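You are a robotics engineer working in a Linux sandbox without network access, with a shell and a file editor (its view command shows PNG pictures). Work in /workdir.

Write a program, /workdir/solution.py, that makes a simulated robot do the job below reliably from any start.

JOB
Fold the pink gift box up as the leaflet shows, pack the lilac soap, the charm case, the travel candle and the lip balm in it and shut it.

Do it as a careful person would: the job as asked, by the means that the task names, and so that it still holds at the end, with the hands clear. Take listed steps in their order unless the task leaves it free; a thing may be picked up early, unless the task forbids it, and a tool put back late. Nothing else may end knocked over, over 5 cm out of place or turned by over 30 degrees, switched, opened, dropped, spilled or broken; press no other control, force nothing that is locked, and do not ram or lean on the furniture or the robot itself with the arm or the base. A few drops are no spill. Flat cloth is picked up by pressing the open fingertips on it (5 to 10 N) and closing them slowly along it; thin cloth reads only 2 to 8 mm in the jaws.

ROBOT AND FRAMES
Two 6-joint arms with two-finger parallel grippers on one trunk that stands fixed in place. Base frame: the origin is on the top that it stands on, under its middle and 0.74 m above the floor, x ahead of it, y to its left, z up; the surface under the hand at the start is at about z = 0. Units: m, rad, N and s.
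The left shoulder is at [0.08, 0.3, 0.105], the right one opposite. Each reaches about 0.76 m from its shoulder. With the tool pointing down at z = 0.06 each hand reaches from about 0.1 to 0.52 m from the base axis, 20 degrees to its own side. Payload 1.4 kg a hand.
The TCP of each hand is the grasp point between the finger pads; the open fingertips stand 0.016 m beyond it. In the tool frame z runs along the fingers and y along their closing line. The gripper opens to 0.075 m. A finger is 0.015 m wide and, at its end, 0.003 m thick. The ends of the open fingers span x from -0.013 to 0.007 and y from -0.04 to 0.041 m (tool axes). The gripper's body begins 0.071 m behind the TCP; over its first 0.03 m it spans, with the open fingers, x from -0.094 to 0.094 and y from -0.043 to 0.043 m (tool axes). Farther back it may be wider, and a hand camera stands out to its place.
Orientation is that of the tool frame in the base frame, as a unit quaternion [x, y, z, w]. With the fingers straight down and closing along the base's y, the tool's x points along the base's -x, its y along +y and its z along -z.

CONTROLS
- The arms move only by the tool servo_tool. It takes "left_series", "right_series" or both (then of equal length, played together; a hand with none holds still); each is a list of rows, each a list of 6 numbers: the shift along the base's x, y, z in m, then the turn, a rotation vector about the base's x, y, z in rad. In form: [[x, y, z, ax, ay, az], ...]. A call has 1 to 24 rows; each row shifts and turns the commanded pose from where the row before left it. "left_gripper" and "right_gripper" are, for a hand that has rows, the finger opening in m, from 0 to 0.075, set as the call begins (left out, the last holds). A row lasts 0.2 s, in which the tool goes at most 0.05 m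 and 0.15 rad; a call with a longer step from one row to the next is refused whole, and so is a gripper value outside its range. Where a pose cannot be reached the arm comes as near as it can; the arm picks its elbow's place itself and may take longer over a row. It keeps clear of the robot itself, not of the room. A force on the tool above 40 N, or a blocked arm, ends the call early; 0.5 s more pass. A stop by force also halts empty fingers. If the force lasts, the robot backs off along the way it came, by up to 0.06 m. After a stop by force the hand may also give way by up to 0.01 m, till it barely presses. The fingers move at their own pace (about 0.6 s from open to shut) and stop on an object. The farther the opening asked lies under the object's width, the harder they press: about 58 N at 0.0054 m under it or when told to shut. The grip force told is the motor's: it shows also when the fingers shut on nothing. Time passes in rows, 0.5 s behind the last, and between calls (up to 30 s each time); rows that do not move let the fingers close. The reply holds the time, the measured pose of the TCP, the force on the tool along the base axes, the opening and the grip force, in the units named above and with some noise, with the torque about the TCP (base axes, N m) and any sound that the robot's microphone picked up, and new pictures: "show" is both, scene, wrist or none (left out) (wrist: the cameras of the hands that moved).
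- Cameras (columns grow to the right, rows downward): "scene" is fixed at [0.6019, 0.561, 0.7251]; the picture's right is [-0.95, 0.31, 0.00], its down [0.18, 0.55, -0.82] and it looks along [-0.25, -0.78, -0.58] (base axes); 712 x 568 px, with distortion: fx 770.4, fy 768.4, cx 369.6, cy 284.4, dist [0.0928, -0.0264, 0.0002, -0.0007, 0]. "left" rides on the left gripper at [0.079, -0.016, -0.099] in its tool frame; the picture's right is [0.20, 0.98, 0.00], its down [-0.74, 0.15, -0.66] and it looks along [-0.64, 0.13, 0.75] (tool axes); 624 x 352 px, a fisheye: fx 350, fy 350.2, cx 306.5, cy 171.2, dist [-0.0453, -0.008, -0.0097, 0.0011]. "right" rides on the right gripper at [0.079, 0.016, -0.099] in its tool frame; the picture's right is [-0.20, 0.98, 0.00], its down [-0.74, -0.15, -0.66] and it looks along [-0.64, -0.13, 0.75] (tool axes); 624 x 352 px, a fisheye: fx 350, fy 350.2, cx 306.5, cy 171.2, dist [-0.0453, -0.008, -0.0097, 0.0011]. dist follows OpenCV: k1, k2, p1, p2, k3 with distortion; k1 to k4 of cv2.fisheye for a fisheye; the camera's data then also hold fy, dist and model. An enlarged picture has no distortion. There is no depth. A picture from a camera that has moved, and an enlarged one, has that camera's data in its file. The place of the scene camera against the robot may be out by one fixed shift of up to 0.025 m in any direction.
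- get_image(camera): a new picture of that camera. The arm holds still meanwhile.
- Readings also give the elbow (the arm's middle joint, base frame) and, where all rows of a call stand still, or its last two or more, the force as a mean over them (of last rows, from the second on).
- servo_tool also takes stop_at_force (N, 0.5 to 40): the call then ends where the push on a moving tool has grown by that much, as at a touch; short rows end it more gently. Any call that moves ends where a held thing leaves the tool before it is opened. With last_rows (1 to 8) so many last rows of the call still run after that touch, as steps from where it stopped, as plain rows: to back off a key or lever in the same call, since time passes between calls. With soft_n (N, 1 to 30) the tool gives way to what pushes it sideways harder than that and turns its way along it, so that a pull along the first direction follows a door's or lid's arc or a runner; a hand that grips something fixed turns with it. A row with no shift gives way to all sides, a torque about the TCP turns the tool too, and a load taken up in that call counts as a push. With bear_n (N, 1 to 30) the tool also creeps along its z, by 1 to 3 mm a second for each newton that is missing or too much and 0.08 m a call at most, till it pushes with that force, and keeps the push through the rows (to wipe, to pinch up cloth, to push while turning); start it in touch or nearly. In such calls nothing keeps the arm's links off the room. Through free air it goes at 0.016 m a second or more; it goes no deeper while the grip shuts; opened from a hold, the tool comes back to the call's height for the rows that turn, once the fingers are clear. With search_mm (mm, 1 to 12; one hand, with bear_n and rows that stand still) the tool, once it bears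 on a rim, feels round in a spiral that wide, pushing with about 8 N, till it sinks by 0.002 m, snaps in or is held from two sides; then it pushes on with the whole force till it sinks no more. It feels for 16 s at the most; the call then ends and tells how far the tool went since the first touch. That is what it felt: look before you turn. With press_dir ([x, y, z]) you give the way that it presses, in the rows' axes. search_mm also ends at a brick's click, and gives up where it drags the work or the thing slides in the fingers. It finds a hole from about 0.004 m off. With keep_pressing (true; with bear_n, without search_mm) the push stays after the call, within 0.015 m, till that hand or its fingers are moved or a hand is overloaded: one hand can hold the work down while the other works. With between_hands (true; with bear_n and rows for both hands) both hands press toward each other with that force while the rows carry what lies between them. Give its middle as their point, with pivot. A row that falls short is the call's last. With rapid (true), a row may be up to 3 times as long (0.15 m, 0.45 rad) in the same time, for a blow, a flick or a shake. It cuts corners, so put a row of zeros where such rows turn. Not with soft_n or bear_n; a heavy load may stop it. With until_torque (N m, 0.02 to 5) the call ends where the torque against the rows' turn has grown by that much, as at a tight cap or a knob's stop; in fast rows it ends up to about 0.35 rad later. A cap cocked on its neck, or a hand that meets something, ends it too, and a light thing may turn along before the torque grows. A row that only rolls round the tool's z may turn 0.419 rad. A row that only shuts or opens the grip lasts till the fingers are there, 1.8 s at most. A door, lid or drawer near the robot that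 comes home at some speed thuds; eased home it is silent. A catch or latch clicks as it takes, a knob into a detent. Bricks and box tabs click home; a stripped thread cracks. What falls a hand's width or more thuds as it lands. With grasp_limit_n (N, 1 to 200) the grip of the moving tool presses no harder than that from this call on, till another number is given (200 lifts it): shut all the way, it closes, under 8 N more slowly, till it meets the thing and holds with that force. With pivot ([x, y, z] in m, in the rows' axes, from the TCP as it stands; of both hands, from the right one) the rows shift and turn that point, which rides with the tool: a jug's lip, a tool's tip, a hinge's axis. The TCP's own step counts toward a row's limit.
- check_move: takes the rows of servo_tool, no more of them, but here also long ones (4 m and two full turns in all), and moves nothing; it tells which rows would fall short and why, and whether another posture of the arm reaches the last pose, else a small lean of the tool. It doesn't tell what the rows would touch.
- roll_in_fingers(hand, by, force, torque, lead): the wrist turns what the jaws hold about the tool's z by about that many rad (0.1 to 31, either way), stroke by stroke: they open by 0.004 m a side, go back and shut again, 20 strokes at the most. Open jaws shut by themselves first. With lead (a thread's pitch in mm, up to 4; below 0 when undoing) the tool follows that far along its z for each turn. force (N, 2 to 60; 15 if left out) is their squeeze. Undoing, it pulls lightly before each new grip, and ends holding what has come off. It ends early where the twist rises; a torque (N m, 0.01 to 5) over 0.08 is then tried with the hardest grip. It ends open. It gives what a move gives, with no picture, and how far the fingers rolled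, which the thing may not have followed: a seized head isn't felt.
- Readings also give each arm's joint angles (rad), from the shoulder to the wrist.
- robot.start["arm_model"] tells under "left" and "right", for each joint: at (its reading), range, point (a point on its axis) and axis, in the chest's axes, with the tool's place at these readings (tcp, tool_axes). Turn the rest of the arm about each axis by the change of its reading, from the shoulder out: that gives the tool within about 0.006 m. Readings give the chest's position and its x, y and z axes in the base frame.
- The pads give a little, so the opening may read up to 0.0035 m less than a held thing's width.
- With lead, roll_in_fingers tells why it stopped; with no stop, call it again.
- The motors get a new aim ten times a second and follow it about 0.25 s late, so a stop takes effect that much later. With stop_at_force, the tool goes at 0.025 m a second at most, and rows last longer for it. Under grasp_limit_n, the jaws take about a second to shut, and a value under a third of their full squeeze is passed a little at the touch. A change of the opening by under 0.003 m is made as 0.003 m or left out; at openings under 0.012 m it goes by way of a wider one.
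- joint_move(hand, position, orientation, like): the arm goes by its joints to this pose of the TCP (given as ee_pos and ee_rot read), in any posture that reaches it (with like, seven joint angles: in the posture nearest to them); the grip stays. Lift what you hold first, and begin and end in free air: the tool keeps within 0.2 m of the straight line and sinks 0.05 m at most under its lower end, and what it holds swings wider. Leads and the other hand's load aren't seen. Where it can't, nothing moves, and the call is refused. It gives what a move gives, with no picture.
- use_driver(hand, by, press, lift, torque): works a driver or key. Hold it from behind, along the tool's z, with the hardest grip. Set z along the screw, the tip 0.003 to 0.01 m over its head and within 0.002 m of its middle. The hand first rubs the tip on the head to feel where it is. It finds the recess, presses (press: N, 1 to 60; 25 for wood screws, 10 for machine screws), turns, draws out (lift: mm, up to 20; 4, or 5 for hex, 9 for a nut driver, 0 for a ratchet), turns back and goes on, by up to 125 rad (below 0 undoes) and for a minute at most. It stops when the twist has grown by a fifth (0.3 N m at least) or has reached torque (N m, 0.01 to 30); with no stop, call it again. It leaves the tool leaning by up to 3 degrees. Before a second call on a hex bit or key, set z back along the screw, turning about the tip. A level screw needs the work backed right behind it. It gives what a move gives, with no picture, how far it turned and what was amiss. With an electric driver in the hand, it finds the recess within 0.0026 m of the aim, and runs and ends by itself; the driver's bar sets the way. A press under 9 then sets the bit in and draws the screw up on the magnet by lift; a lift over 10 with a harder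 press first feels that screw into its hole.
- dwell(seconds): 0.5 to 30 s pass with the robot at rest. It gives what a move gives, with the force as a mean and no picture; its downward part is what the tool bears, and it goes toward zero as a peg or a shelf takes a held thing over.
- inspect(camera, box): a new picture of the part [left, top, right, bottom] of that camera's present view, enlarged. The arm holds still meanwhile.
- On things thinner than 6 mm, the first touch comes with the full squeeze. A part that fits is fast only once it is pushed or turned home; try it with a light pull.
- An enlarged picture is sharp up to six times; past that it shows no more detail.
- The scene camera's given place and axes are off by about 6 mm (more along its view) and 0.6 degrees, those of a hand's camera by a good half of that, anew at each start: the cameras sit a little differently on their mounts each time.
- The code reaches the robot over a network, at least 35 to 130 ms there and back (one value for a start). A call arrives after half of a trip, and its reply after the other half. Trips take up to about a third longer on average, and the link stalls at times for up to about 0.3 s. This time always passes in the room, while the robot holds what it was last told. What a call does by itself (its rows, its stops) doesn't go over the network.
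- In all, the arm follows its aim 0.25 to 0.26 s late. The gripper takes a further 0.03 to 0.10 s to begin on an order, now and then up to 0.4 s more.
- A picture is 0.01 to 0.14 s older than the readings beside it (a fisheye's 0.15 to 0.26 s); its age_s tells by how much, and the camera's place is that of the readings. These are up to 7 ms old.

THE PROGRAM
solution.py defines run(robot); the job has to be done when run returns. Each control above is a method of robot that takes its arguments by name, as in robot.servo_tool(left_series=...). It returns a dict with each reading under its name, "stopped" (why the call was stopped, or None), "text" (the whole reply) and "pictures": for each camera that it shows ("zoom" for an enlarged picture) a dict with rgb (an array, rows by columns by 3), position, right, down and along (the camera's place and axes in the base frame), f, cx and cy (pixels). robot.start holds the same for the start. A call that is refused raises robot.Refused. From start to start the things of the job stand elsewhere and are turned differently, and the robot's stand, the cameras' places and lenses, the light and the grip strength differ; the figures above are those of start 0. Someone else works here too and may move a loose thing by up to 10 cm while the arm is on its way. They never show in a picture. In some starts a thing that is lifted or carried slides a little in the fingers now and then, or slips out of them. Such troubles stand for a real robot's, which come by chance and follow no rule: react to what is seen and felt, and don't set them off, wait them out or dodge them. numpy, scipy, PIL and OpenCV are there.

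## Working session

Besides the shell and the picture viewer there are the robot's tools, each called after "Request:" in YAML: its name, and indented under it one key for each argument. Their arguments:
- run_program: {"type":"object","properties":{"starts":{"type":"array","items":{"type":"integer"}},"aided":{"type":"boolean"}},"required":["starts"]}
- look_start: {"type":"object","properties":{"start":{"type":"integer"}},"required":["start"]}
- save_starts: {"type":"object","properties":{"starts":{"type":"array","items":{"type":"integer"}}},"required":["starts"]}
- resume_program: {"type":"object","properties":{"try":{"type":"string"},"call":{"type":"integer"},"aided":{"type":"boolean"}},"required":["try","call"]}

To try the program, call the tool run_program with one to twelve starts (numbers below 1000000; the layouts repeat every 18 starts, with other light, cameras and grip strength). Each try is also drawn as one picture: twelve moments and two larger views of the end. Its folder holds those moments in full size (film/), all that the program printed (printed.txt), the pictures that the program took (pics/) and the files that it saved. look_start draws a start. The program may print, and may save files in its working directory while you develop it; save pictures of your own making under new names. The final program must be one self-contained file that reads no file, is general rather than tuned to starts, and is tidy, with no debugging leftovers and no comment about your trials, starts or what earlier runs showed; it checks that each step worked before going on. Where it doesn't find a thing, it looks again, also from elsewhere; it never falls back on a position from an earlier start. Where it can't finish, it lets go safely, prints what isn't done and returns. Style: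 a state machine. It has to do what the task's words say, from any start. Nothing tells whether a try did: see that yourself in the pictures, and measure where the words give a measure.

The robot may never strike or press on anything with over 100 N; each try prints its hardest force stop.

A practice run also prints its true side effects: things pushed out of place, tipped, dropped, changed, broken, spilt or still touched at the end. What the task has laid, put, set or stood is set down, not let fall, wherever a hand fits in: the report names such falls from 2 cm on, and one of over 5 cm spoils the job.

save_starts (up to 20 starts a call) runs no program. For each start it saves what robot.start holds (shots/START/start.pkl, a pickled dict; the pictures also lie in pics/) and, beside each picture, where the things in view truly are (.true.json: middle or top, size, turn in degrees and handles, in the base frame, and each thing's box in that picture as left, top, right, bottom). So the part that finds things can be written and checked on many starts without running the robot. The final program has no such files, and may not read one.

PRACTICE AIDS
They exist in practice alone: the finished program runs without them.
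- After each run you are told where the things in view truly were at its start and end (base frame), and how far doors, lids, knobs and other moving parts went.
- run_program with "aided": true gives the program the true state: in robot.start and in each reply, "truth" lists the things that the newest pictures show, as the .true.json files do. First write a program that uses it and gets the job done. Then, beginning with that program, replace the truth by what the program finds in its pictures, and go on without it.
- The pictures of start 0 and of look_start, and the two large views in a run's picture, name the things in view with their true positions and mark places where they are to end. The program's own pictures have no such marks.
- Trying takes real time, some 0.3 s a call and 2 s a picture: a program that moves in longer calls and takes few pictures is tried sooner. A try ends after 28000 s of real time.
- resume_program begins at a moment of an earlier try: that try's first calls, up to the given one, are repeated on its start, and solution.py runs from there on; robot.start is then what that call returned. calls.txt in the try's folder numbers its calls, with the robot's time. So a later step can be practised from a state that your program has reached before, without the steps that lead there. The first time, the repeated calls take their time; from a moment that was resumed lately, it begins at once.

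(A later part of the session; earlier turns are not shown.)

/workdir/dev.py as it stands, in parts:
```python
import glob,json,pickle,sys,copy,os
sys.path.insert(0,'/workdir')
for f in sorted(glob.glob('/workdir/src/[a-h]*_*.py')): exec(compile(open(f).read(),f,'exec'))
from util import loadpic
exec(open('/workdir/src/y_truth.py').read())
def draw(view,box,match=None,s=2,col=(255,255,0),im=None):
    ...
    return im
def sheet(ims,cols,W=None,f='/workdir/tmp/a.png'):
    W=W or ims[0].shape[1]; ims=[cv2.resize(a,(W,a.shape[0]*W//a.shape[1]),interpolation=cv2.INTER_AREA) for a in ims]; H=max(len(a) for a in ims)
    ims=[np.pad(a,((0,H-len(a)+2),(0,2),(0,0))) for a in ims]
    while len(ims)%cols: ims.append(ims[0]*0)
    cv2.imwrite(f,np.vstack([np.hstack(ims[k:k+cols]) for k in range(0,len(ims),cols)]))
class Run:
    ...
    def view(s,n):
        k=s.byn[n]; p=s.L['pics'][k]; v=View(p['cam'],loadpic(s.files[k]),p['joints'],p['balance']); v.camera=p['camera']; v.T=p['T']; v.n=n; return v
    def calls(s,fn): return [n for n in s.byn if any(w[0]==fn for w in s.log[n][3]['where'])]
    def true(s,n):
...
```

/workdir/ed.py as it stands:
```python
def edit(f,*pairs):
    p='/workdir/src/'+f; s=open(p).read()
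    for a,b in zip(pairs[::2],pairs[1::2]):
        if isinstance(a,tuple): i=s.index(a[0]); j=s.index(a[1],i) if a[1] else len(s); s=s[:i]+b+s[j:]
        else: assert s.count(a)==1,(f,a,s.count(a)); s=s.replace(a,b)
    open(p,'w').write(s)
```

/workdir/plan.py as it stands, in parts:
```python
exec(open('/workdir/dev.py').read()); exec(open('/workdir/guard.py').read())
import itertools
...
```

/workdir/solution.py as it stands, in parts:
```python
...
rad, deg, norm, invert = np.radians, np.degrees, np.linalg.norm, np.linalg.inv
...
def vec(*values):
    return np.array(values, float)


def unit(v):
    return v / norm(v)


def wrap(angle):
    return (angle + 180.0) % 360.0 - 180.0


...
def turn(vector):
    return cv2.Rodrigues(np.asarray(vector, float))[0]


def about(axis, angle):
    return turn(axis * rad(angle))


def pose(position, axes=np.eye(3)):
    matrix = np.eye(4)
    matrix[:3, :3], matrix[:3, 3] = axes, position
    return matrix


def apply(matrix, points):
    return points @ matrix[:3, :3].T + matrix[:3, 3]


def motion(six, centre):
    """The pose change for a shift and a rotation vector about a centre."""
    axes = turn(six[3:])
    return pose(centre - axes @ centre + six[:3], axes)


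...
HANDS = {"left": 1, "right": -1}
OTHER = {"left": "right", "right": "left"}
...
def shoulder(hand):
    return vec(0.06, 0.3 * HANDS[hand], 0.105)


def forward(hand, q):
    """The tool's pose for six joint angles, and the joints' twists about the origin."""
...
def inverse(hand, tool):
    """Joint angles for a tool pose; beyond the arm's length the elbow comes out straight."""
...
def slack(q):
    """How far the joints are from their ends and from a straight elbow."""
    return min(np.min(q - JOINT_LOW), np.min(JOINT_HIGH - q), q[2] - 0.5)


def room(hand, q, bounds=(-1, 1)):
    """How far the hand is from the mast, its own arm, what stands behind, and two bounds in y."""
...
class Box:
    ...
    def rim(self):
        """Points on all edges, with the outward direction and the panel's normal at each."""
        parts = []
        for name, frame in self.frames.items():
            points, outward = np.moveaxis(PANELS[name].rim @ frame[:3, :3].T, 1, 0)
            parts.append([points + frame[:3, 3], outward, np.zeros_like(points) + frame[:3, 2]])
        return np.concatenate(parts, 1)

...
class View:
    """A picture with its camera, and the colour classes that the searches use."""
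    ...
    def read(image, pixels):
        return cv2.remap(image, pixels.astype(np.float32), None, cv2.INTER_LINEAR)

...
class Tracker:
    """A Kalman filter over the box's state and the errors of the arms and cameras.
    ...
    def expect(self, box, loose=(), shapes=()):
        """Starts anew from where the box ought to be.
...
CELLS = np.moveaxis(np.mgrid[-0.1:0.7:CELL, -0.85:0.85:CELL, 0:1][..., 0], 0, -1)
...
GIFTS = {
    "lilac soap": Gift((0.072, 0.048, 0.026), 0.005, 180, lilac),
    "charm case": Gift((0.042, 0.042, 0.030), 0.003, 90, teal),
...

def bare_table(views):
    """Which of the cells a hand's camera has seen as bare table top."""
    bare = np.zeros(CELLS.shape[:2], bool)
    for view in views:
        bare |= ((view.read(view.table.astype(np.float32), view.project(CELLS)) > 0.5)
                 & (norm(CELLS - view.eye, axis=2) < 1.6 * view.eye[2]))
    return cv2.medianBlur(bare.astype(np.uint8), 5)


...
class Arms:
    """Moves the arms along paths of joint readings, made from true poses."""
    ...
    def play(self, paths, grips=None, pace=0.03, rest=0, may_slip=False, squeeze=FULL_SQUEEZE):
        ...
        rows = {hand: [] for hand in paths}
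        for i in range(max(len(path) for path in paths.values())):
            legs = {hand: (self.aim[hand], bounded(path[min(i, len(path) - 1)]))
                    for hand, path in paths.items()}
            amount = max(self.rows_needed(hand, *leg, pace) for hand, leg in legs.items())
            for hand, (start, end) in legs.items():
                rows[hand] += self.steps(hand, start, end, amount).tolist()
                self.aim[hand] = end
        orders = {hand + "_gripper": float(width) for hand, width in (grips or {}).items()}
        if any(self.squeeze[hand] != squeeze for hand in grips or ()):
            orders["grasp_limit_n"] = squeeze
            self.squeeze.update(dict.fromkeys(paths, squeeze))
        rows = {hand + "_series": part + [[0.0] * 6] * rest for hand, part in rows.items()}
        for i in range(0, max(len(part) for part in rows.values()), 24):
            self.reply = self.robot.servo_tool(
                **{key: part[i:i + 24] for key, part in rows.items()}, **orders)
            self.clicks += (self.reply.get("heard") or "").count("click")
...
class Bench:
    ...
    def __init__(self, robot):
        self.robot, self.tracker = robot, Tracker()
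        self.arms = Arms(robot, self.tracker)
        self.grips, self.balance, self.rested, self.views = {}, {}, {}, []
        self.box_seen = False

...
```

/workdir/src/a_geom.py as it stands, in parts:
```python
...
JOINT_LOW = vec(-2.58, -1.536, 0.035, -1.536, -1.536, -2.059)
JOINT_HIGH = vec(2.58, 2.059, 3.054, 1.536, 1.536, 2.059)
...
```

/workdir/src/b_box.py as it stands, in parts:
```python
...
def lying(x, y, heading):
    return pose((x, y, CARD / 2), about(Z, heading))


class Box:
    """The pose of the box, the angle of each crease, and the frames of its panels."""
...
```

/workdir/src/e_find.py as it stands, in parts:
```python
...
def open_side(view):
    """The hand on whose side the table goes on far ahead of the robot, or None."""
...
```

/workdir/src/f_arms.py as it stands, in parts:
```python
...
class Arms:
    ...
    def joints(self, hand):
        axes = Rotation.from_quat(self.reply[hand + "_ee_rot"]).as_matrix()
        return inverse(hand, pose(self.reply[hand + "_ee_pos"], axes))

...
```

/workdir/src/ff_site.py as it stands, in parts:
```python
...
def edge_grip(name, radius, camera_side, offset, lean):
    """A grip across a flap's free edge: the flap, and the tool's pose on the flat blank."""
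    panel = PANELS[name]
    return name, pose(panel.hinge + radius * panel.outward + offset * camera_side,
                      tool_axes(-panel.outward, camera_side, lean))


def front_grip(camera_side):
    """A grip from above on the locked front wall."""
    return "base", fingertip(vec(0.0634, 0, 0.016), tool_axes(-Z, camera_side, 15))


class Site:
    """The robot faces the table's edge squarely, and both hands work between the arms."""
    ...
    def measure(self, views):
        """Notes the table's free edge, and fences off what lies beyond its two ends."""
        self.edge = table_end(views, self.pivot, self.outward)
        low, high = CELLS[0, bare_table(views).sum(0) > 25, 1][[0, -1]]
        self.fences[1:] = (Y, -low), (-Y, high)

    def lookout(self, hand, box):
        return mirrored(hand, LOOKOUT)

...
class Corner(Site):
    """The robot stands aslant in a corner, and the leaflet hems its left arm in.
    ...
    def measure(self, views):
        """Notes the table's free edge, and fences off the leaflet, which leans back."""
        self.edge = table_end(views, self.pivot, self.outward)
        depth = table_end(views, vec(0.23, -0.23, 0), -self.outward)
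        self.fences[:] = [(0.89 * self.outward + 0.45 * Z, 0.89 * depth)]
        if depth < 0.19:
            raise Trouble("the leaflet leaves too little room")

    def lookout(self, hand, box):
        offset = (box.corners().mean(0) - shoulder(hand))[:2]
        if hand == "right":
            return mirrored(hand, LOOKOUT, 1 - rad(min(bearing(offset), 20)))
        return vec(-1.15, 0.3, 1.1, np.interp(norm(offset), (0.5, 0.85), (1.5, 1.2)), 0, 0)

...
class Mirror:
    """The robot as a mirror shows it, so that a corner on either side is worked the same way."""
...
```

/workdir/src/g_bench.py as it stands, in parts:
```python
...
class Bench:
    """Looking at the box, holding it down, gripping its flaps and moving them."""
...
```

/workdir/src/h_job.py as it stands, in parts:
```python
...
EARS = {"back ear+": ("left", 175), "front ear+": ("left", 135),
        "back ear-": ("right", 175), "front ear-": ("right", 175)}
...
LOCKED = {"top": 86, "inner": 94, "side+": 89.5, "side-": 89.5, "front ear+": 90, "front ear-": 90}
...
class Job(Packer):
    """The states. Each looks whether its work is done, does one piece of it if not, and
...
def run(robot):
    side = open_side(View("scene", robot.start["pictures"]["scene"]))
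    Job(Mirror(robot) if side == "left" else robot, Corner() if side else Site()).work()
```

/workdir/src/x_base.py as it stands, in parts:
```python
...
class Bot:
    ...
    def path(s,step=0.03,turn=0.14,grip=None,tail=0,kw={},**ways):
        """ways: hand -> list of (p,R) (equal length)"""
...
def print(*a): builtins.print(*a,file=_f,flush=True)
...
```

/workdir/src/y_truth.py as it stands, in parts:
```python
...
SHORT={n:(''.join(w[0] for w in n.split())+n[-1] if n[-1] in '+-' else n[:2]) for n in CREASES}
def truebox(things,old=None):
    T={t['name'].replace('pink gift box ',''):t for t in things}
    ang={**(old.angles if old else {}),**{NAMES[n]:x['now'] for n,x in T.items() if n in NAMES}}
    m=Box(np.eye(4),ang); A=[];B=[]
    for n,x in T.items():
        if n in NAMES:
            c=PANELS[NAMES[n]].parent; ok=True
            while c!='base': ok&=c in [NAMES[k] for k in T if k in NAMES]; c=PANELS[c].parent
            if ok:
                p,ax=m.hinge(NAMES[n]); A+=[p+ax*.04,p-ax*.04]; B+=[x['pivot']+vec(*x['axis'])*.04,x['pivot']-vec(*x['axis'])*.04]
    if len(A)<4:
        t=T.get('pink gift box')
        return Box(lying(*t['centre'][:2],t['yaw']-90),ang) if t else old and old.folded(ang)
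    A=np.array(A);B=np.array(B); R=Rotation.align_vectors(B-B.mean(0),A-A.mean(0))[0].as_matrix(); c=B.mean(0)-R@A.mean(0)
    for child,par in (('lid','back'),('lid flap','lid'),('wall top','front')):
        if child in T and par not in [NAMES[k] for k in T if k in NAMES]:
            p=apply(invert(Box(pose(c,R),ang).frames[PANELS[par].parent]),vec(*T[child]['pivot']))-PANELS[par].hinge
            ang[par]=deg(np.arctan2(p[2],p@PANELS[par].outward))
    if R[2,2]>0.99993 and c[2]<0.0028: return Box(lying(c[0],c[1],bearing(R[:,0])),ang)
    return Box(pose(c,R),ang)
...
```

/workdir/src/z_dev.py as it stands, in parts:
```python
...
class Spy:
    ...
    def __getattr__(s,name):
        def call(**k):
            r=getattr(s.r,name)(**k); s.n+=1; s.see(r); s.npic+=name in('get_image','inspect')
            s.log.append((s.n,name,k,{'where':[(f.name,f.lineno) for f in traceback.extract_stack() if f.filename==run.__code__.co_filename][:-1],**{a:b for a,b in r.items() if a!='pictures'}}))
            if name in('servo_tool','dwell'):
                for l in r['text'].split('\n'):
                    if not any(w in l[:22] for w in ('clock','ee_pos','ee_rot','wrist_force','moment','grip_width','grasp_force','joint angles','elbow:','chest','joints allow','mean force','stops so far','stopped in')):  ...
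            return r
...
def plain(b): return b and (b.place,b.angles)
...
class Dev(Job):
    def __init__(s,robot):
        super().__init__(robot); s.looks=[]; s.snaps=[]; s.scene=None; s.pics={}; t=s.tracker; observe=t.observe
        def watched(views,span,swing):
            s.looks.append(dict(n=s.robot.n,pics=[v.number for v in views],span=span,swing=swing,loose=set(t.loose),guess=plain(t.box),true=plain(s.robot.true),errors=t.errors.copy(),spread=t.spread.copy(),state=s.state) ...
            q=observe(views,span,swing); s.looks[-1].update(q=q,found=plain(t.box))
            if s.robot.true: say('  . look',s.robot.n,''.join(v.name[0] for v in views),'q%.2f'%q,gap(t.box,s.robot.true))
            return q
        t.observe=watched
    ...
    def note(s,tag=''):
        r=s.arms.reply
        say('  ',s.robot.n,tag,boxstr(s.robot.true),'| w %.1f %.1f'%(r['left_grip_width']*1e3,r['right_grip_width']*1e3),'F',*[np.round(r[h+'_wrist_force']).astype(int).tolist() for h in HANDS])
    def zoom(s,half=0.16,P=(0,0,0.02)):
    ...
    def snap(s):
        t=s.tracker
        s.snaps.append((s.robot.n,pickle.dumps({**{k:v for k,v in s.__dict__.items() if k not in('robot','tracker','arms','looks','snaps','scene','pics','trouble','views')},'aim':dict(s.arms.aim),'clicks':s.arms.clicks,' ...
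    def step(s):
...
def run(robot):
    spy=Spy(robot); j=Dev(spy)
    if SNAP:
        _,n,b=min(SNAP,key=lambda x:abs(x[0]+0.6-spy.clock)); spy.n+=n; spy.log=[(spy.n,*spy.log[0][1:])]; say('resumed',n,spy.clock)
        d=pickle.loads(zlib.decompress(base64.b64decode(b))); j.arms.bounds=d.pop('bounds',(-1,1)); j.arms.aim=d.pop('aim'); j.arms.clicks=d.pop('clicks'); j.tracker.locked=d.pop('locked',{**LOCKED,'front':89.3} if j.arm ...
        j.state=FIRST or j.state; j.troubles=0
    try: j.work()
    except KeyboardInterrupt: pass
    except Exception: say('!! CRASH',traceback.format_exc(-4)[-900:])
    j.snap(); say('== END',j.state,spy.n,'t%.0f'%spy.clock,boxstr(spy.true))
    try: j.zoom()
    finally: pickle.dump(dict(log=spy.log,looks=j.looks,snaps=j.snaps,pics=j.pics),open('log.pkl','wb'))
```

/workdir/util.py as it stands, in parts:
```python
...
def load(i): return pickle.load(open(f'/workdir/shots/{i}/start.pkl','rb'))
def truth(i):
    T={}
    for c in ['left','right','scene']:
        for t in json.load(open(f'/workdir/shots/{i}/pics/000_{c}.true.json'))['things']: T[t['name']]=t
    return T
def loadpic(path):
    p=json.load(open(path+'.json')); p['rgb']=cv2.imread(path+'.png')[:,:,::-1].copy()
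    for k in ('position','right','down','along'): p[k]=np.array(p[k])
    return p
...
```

```bash
cd /workdir && python3 - <<'E'
from ed import edit
edit('y_truth.py','def truebox(','''def mirtruth(things):
    o=[]
    for t in things:
        t=dict(t); t['name']=' '.join(OTHER.get(w,w) for w in t['name'].split())
        for k in ('centre','pivot','top'):
            if k in t: t[k]=[t[k][0],-t[k][1],t[k][2]]
        if 'axis' in t: t['axis']=[-t['axis'][0],t['axis'][1],-t['axis'][2]]
        if 'yaw' in t: t['yaw']=wrap(180-t['yaw'])
        o.append(t)
    return o
class DevMirror(Mirror):
    def __init__(s,r): super().__init__(r); s.start={**r.start,'truth':mirtruth(r.start.get('truth') or [])}
    def reflect(s,r):
        r=super().reflect(r); r['truth']=mirtruth(r.get('truth') or [])
        for h in HANDS: r[h+'_wrist_force']=s.FLIP*r[h+'_wrist_force']
        return r
    def get_image(s,camera):
        g=s.robot; keep={}
        class P:
            def get_image(_,camera): keep.update(g.get_image(camera=camera)); return keep
        s.robot=P(); r=super().get_image(camera); s.robot=g; r['truth']=mirtruth(keep.get('truth') or []); return r
    def inspect(s,camera,box): return {k:v for k,v in s.robot.inspect(camera=camera,box=[712-box[2],box[1],712-box[0],box[3]]).items() if k!='truth'}
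def truebox(''')
edit('z_dev.py','''    def __init__(s,robot):
        super().__init__(robot);''','''    def __init__(s,robot,site):
        super().__init__(robot,site);''',"'scene','pics','trouble','views')}","'scene','pics','trouble','views','site')}","'bounds':s.arms.bounds","'fences':list(s.site.fences),'edge':s.site.edge",
'    spy=Spy(robot); j=Dev(spy)','''    side=open_side(View("scene",robot.start["pictures"]["scene"])); spy=Spy(DevMirror(robot) if side=='left' else robot); j=Dev(spy,Corner() if side else Site()); globals()['JOB']=j''',
"j.arms.bounds=d.pop('bounds',(-1,1));","d.pop('bounds',0); j.site.fences[:]=d.pop('fences',j.site.fences); j.site.edge=d.pop('edge');","pics=j.pics)","pics=j.pics,side=side)")
s=open('dev.py').read()
s=s.replace("v=View(p['cam'],loadpic(s.files[k]),","v=View(p['cam'],s.pic(k),").replace("    def calls(","""    def pic(s,k):
        P=loadpic(s.files[k])
        if s.L.get('side')!='left': return P
        class F:
            Refused=None
            def get_image(_,camera): return {'pictures':{camera:P}}
        return Mirror(F()).get_image('scene')['pictures']['scene']
    def calls(""")
open('dev.py','w').write(s)
E
cat > guard.py <<'E'
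# offline collision model
def parts(h,q):
    T,_=forward(h,q); s=HANDS[h]; R1=turn(q[0]*Z); p2=shoulder(h)+R1@vec(.02,0,0); p3=p2+R1@turn(q[1]*Y)@vec(0,0,.264); R3=R1@turn((q[1]+q[2]-np.pi/2)*Y); p4=p3+R3@vec(.245,0,.06); p5=apply(T,vec(-.044,0,-.1663))
    L=lambda a,b,n=6: a+np.arange(n)[:,None]/(n-1)*(b-a)
    return dict(motor=apply(T,_MO),body=apply(T,_BO),cam=apply(T,L(vec(-.02,0,-.12),vec(.085,-.016*s,-.105))),
      wrist=L(p4,p5,3),fore=L(p3+R3@vec(0.04,0,.06),p4),upper=L(p2,p3,8),foot=L(shoulder(h)*(1,1,.3),shoulder(h),4))
_MO=np.linspace(vec(-.044,0,-.08),vec(-.044,0,-.18),5); _BO=np.array([(x,y,-.065) for x in (-.085,-.045,-.005) for y in(-.025,.025)])
RADII=dict(motor=.04,body=.025,cam=.025,wrist=.05,fore=.04,upper=.04,foot=.05)
_P=parts('left',np.zeros(6)); PNAME=np.array([k for k,v in _P.items() for _ in v]); PRAD=np.array([RADII[k] for k in PNAME])
def balls(h,q): return np.vstack(list(parts(h,q).values()))
MAST=np.linspace(vec(.042,0,0),vec(-.167,0,.45),24)
LEAF={4:np.array([(.25,.11,0),(.52,-.21,0),(.345,.2,.265),(.632,-.12,.265)]),2:np.array([(.27,.135,0),(.605,-.138,0),(.364,.245,.265),(.701,-.019,.265)])}
WALL={4:.68,2:.80}; EDGEC={4:.283,2:.219}
def leafdist(P,k):
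    "signed-ish distance to the leaflet (solid wedge behind the sheet)"
    a,b,c,d=LEAF[k]; e=unit(b-a); n=np.cross(Z,e); W=norm(b-a); s=(P-a)@e; t=(P-a)@n; z=P[:,2]; D=(c-a)@n; up=unit(vec(D,.265))
    w=np.clip(t*up[0]+z*up[1],0,np.hypot(D,.265)); g=np.hypot(t-w*up[0],z-w*up[1]); g=np.where((t*up[1]>z*up[0])&(z<.265),-g,g)
    o=np.maximum(-s,s-W); return np.where((o>0)&(g>0),np.hypot(o,g),np.maximum(o,g))
def margins(Q,box=None,corner=None,moving=HANDS):
    "dict what -> margin in m (joint slack/5)"
    o={}; B={h:balls(h,q) for h,q in Q.items()}
    for h in moving:
        q=Q[h]; o[h[0]+' slack']=slack(q)/5; o[h[0]+' room']=room(h,q,[] if corner else Site().fences)
        m=(PNAME=='fore')|(PNAME=='wrist')|(PNAME=='upper'); o[h[0]+' mast']=(norm(B[h][m][:,None]-MAST,axis=2).min(1)-PRAD[m]).min()-.03
        if corner:
            d=leafdist(B[h],corner)-PRAD; o[h[0]+' leaf '+PNAME[d.argmin()]]=d.min()
            o[h[0]+' wall']=min(((WALL[corner]-B[h][:,0]-B[h][:,1])*.707-PRAD).min(),(.38-(B[h][:,1]-B[h][:,0])*.707-PRAD).min())
    if len(Q)==2:
        d=norm(B['left'][:,None]-B['right'],axis=2)-PRAD[:,None]-PRAD; i,j=np.unravel_index(d.argmin(),d.shape); o['arms %s-%s'%(PNAME[i],PNAME[j])]=d.min()-.005
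    if box is not None and corner:
        P=box.rim()[0][::3]; o['box leaf']=leafdist(P,corner).min(); low=P[P[:,2]<.06]
        o['box mast']=norm(low[:,:2],axis=1).min()-.05; o['box foot']=norm(np.maximum(np.abs(low[:,:2]-(.06,-.3))-(.036,.1),0),axis=1).min()
    return o
E
cat > dry.py <<'E'
# kinematic dry run of solution.py (dev build): [SEED=n TH=0.015] python3 dry.py LAYOUT [edge] [v]
import sys,os,numpy as np; sys.path.insert(0,'/workdir'); from util import load,truth
os.chdir('/workdir/tmp'); G={}; exec(compile(open('/workdir/solution.py').read(),'/workdir/solution.py','exec'),G); globals().update({k:v for k,v in G.items() if k[0]!='_'})
exec(open('/workdir/guard.py').read())
st=int(sys.argv[1]); CORNER=st if st in(2,4) else None; TH=float(os.environ.get('TH',0.012)); ROWS=[]
class Fake:
    Refused=KeyError; hook=None
    def __init__(s):
        s.start=load(st); s.start['truth']=list(TR.values()); s.t=0; s.w={h:.075 for h in HANDS}
        r=Mirror(s).reflect(s.start) if st==2 else s.start
        s.T={h:pose(r[h+'_ee_pos'],Rotation.from_quat(r[h+'_ee_rot']).as_matrix()) for h in HANDS}
    def rep(s):
        r=dict(stopped=None,text='clock',clock=s.t,heard='click')
        for h in HANDS: r.update({h+'_ee_pos':s.T[h][:3,3],h+'_ee_rot':Rotation.from_matrix(s.T[h][:3,:3]).as_quat(),h+'_grip_width':max(s.w[h],.008),h+'_wrist_force':[0,0,0]})
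        return r
    def dwell(s,seconds): s.t+=seconds; return s.rep()
    def get_image(s,camera): return dict(pictures=s.start['pictures'])
    def inspect(s,**k): return {}
    def servo_tool(s,**k):
        n=max(len(k.get(h+'_series',())) for h in HANDS); mv=[h for h in HANDS if h+'_series' in k]
        f=sys._getframe(); where=[]
        while f: where.insert(0,f.f_code.co_name); f=f.f_back
        where=tuple(w for w in dict.fromkeys(where) if w not in('<module>','run','work','step','call','play','servo_tool','cc','<lambda>','trial'))
        for i in range(n):
            for h in mv:
                s.w[h]=k.get(h+'_gripper',s.w[h]); row=np.array(k[h+'_series'][i]); assert norm(row[:3])<=.05 and norm(row[3:])<=.15,row
                s.T[h]=motion(row,s.T[h][:3,3])@s.T[h]
            ROWS.append((where,dict(s.T),G['JOB'].box,mv))
        s.t+=.6+.2*n; return s.rep()
TR=truth(st)
if st==2: TR={t['name']:t for t in mirtruth(TR.values())}
TB=truebox(TR.values()); EDGE=EDGEC[st] if CORNER else float(sys.argv[2]) if len(sys.argv)>2 else 0.42
if 'lilac soap' not in TR: TR['lilac soap']=dict(name='lilac soap',centre=[.2,-.2,.013],yaw=30)
G['open_side']=lambda v:CORNER and 'right'
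G['Bench'].glance=lambda s,*h,**k:setattr(s,'box_seen',True) or []; Dev.zoom=Dev.note=Dev.snap=lambda s,*a,**k:None; Tracker.observe=lambda s,*a:1; Tracker.locate=lambda s,v:s.expect(TB)
y0=TB.centre[1]; bare=((CELLS[...,0]<EDGE)&(abs(CELLS[...,1]-y0)<0.65)).astype(np.uint8)
if CORNER:
    a,b=LEAF[st][:2]; bare=((CELLS@Corner.outward<EDGE)&(CELLS@vec(-.707,.707,0)<.25)&(((CELLS-a)@np.cross(Z,unit(b-a))<0)|(((CELLS-b)@unit(b-a)>.03)&(CELLS@Corner.outward>-.47)))).astype(np.uint8)
G['bare_table']=lambda v:bare
def ng(s,v,names,in_box=False): s.gifts.update({n:pose((*TR[n]['centre'][:2],0),about(Z,TR[n]['yaw']+90)) for n in names if not in_box}); s.gifts.update(PUT)
PUT={}; _c=Dev.carry
def cc(s,n,*a): _c(s,n,*a); PUT[n]=s.gifts[n]
Dev.carry=cc
Dev.note_gifts=ng; Dev.check_load=lambda s:None; Dev.sight=lambda s,h,n,p,t:p
_l=Arms.lower; Arms.lower=lambda s,h,t:_l(s,h,t)*0
if 'SEED' in os.environ:
    ti=Tracker.__init__
    def init(s):
        ti(s); g=np.random.default_rng(int(os.environ['SEED']))
        for k in (0,18): s.errors[k:k+6]=rad(g.normal(size=6)*vec(.6,.5,1.2,2.8,1.8,3.2))
    Tracker.__init__=init
def judge(rows,every=1):
    W={}; last=None
    for where,T,box,mv in rows[::-every]:
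        for k,d in margins({h:inverse(h,t) for h,t in T.items()},box if box is not last and where[0]!='survey' else None,CORNER,mv).items():
            w=W.setdefault(where,{}); w[k]=min(w.get(k,9),d)
        last=box
    return dict(list(W.items())[::-1])
def report(W):
    for where,w in W.items():
        bad={k:round(d*1e3) for k,d in w.items() if d<(0.001 if k.endswith('slack') or k in('box foot','box mast') else TH)}
        if bad: print('/'.join(where[:1]+where[1:][-2:]),' '.join('%s=%d,'%x for x in bad.items()))
if not os.environ.get('LIB'):
    F=Fake(); G['run'](F); report(judge(ROWS)); pickle.dump([(w,T,plain(b),m) for w,T,b,m in ROWS],open('rows%d.pkl'%st,'wb'))
    L=open('out.txt').readlines()
    if 'v' in sys.argv: print(' '.join(l.split()[1] for l in L if l[:2]=='=='),*[l for l in L if '. put' in l])
    print(''.join(l for l in dict.fromkeys(L) if l[:4] in('!! T','!! C','== E') or 'Error' in l),end='')
E
./mkdev troubles=2 && python3 dry.py 0 0.38 v; python3 dry.py 4 0 v
```

```text
pinch_front/pinch arms body-body=10,
lock_front/press arms body-body=12,
raise_lid/lead l room=12,
survey clear_table clear_table clear_table centre_blank centre_blank calibrate overhang overhang lift_sides lift_sides fold_side fold_side fold_side fold_ear fold_ear fold_ear fold_ear fold_ear raise_front roll_front pinch_front lock_front check_front fold_tuck fold_tuck fold_wing fold_wing fold_wing fold_wing crease_wings crease_wings pack pack pack pack pack pack raise_lid tuck_in check_lid press_home check_lid END   . put trave [155, -472] [ 0.28 -0.52] [-126.  242.]
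   . put lip b [-157, -620] [ 0.25 -0.62] [102. 307.]
   . put lilac [-178, 622] [0.22 0.08] [ 163. -286.]
   . put charm [142, 654] [0.32 0.1 ] [ -77. -206.]
   . put trave [163, 104] [0.28 0.05] [-126.  242.]
   . put lip b [-135, 109] [0.27 0.1 ] [102. 307.]

== END done 408 t783 (261,-298,2) h-5 
Not done: the box is not shut. Stopped at 'clear table' (no progress). Gifts not packed: lilac soap, charm case, travel candle, lip balm.
survey/pose_arms l wall=2,
clear_table/pick/lower r room=11,
survey clear_table clear_table clear_table clear_table clear_table clear_table clear_table clear_table clear_table clear_table clear_table clear_table clear_table clear_table clear_table clear_table clear_table clear_table clear_table clear_table END   . put lilac [146, -194] [ 0.3 -0.3] [-214. -250.]
   . put charm [242, -266] [ 0.28 -0.38] [-196. -259.]
   . put trave [-198, 70] [ 0.28 -0.38] [ 41. 220.]
   . put lip b [-1, 226] [ 0.28 -0.38] [196.  73.]
   . put lilac [146, -169] [ 0.3  -0.27] [-214. -250.]
   . put charm [242, -266] [ 0.28 -0.38] [-196. -259.]
   . put trave [-198, 70] [ 0.28 -0.38] [ 41. 220.]
   . put lip b [-1, 226] [ 0.28 -0.38] [196.  73.]
   . put lilac [146, -169] [ 0.3  -0.27] [-214. -250.]
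   . put charm [242, -266] [ 0.28 -0.38] [-196. -259.]
   . put trave [-198, 70] [ 0.28 -0.38] [ 41. 220.]
   . put lip b [-1, 226] [ 0.28 -0.38] [196.  73.]
   . put lilac [146, -169] [ 0.3  -0.27] [-214. -250.]
   . put charm [242, -266] [ 0.28 -0.38] [-196. -259.]
   . put trave [-198, 70] [ 0.28 -0.38] [ 41. 220.]
   . put lip b [-1, 226] [ 0.28 -0.38] [196.  73.]
   . put lilac [146, -169] [ 0.3  -0.27] [-214. -250.]
   . put charm [242, -266] [ 0.28 -0.38] [-196. -259.]
   . put trave [-198, 70] [ 0.28 -0.38] [ 41. 220.]
   . put lip b [-1, 226] [ 0.28 -0.38] [196.  73.]

== END clear_table 370 t380 (279,-375,2) h-108 
```

```bash
cd /workdir && cat > tmp/st.py <<'E'
# station search: python3 tmp/st.py LAYOUT what
import os; os.environ['LIB']='1'; exec(open('/workdir/dry.py').read())
import time; G['say']=lambda *a:None
SL=[]; _s=Arms.solve
def solve(s,h,tool,*a):
    q=s.tracker.joints(h,tool); SL.append((slack(q),h[0]+str(int(np.argmin(np.minimum(q-JOINT_LOW,JOINT_HIGH-q)))+1 if slack(q)<q[2]-.5 else 0),sys._getframe(1).f_code.co_name)); return _s(s,h,tool,*a)
Arms.solve=solve
F=Fake(); _b=Bench.look
def trial(states,place,shape,every=2,skip=('box foot','box mast'),look=False,**attrs):
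    site=Corner() if CORNER else Site(); site.measure([]) if not hasattr(trial,'m') else None
    trial.m=getattr(trial,'m',(site.edge,site.fences)); site.edge,site.fences=trial.m; site.__dict__.update(attrs); box=Box(place,shape)
    F.T={h:forward(h,site.lookout(h,box))[0] for h in HANDS}; j=G['JOB']=Job(F,site); j.tracker.box=box; ROWS.clear(); SL.clear()
    if not look: j.look=lambda:None
    try:
        for s in states: getattr(j,s)() if isinstance(s,str) else s(j)
    except Trouble as e: return -0.3+len(SL)*.002+0.05*max(-1,SL[-1][0] if SL else -1),(str(e),SL[-1:],len(SL))
    W=judge(ROWS,every); m={}
    for where,w in W.items():
        for k,d in w.items():
            if k.endswith('slack'): continue
            if k in skip: d=0.03+d/4
            if 'travel' in where or 'pose_arms' in where: d+=0.015
            if d<m.get(k,(9,))[0]: m[k]=(d,where[0][:6]+'/'+where[-1])
    s=min(SL); m['slack '+s[1]]=(s[0]/5+0.005,s[2]); o=sorted((d,k,w) for k,(d,w) in m.items())
    return -0.008*np.log(sum(np.exp(-d/0.008) for d,_,_ in o)),' | '.join('%s %s %.0f'%(k,w,d*1e3) for d,k,w in o[:5])
def opt(f,x0,sd,secs=60,tag=''):
    x=np.array(x0,float); sd=np.array(sd,float); best=f(*x); t=time.time(); g=np.random.default_rng(0); n=0
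    while time.time()-t<secs:
        y=x+sd*g.normal(size=len(x))*g.choice([1,.5,.2]); r=f(*y); n+=1
        if r[0]>best[0]: x,best=y,r
    print(tag,n,x.round(3).tolist(),'%.0f'%(best[0]*1e3),best[1],flush=True); return x
S1={'side+':68,'side-':68}; S2={**S1,**{n:80 for n in EARS}}; S3={**S2,**LOCKED,'front':89.3}; S4={**S3,'back':17,'lid':1,'tuck':44}; S5={**S4,'wing+':67,'wing-':67}; S6={**S4,'wing+':89,'wing-':89}
exec(sys.stdin.read())
E
cat > tmp/q1.txt <<'E'
f=lambda x,y,h: trial(['raise_front','roll_front','pinch_front','lock_front'],lying(x,y,h),S2,rolling=lying(x,y,h))
for x0 in ((.26,-.2,115),(.22,-.13,80)): opt(f,x0,(.03,.03,10),70,'roll')
f=lambda x,y,h: trial(['crease_wings'],lying(x,y,h),S5,ironing=lying(x,y,h))
for x0 in ((.2,-.22,160),(.2,-.1,130)): opt(f,x0,(.03,.03,10),40,'iron')
E
cat > tmp/q2.txt <<'E'
for a in (1,-1):
  for b in (1,-1):
    f=lambda x,y,h,l: trial(['fold_tuck'],lying(x,y,h),S3,tucking=lying(x,y,h),tuck_grips={"right": front_grip(a*Y), "left": edge_grip("tuck", 0.027, b*Y, 0, l)})
    opt(f,(.3,-.33,298,10),(.03,.03,10,15),35,'tuck %d %d'%(a,b))
f=lambda x,y,h,a,b: trial(['raise_lid','tuck_in','press_home'],lying(x,y,h),S6,closing=lying(x,y,h),slants=dict(left=a,right=b))
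opt(f,(.31,-.195,117,0,55),(.03,.03,10,0,10),90,'close')
E
(python3 tmp/st.py 4 < tmp/q1.txt > tmp/o1.txt 2>&1 & python3 tmp/st.py 4 < tmp/q2.txt > tmp/o2.txt 2>&1; wait); cat tmp/o1.txt tmp/o2.txt
```

```text
roll 281 [0.162, -0.252, 64.994] -13 arms body-body opt/pinch -12 | r room opt/guide 14 | slack r4 travel 25 | box foot opt/clamp 30 | arms body-upper opt/grip 31
roll 211 [0.167, -0.175, 68.074] -12 arms body-body opt/pinch -11 | l leaf wrist opt/travel 6 | l room opt/roll 11 | r room opt/guide 17 | box foot opt/clamp 30
iron 513 [0.135, -0.26, 183.112] 28 box foot opt/rise 30 | arms body-body opt/rise 42 | slack r4 travel 57 | r room opt/rise 63 | box mast opt/rise 63
iron 746 [0.153, -0.071, 142.238] 18 r room opt/crease_wings 25 | l leaf body opt/crease_wings 26 | arms body-body opt/rise 40 | box foot opt/rise 41 | box mast opt/rise 41
tuck 1 1 359 [0.282, -0.416, 316.348, 88.864] 25 box foot opt/clamp 30 | slack l0 guide 35 | l mast opt/slide_on 48 | arms body-upper opt/guide 50 | l room opt/travel 51
tuck 1 -1 388 [0.174, -0.359, 299.359, -74.068] 0 slack r6 travel 6 | l room opt/travel 6 | box foot opt/clamp 30 | r room opt/grip 37 | box mast opt/clamp 50
tuck -1 1 304 [0.271, -0.3, 265.918, -54.889] 2 slack l4 guide 11 | box leaf opt/clamp 15 | l leaf cam opt/travel 15 | l room opt/clamp 20 | r room opt/grip 21
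tuck -1 -1 253 [0.142, -0.321, 250.757, 66.531] -25 r room opt/grip -22 | arms wrist-upper opt/guide -17 | l room opt/clamp 12 | box foot opt/clamp 30 | slack l4 travel 31
close 662 [0.287, -0.086, 132.874, 0.0, 42.67] -6 box leaf opt/clamp 3 | arms cam-cam opt/tuck_in 4 | slack l6 poke 5 | l room opt/lead 11 | r room opt/tuck_in 49
```

```bash
cd /workdir && ls && wc -l src/*.py
```

```text
__pycache__
dev.py
dry.py
ed.py
exp
guard.py
kin0.py
lg.py
mk
mkdev
old
out
pics
plan.py
rel.py
runs
shots
show.py
solution.py
src
start0
tab.py
tmp
util.py
   166 src/a_geom.py
   143 src/b_box.py
   140 src/c_view.py
   150 src/d_track.py
   117 src/e_find.py
   156 src/f_arms.py
   195 src/ff_site.py
   191 src/g_bench.py
   213 src/gg_gifts.py
   624 src/h_job.py
   121 src/x_base.py
    52 src/y_truth.py
    71 src/z_dev.py
  2339 total
```

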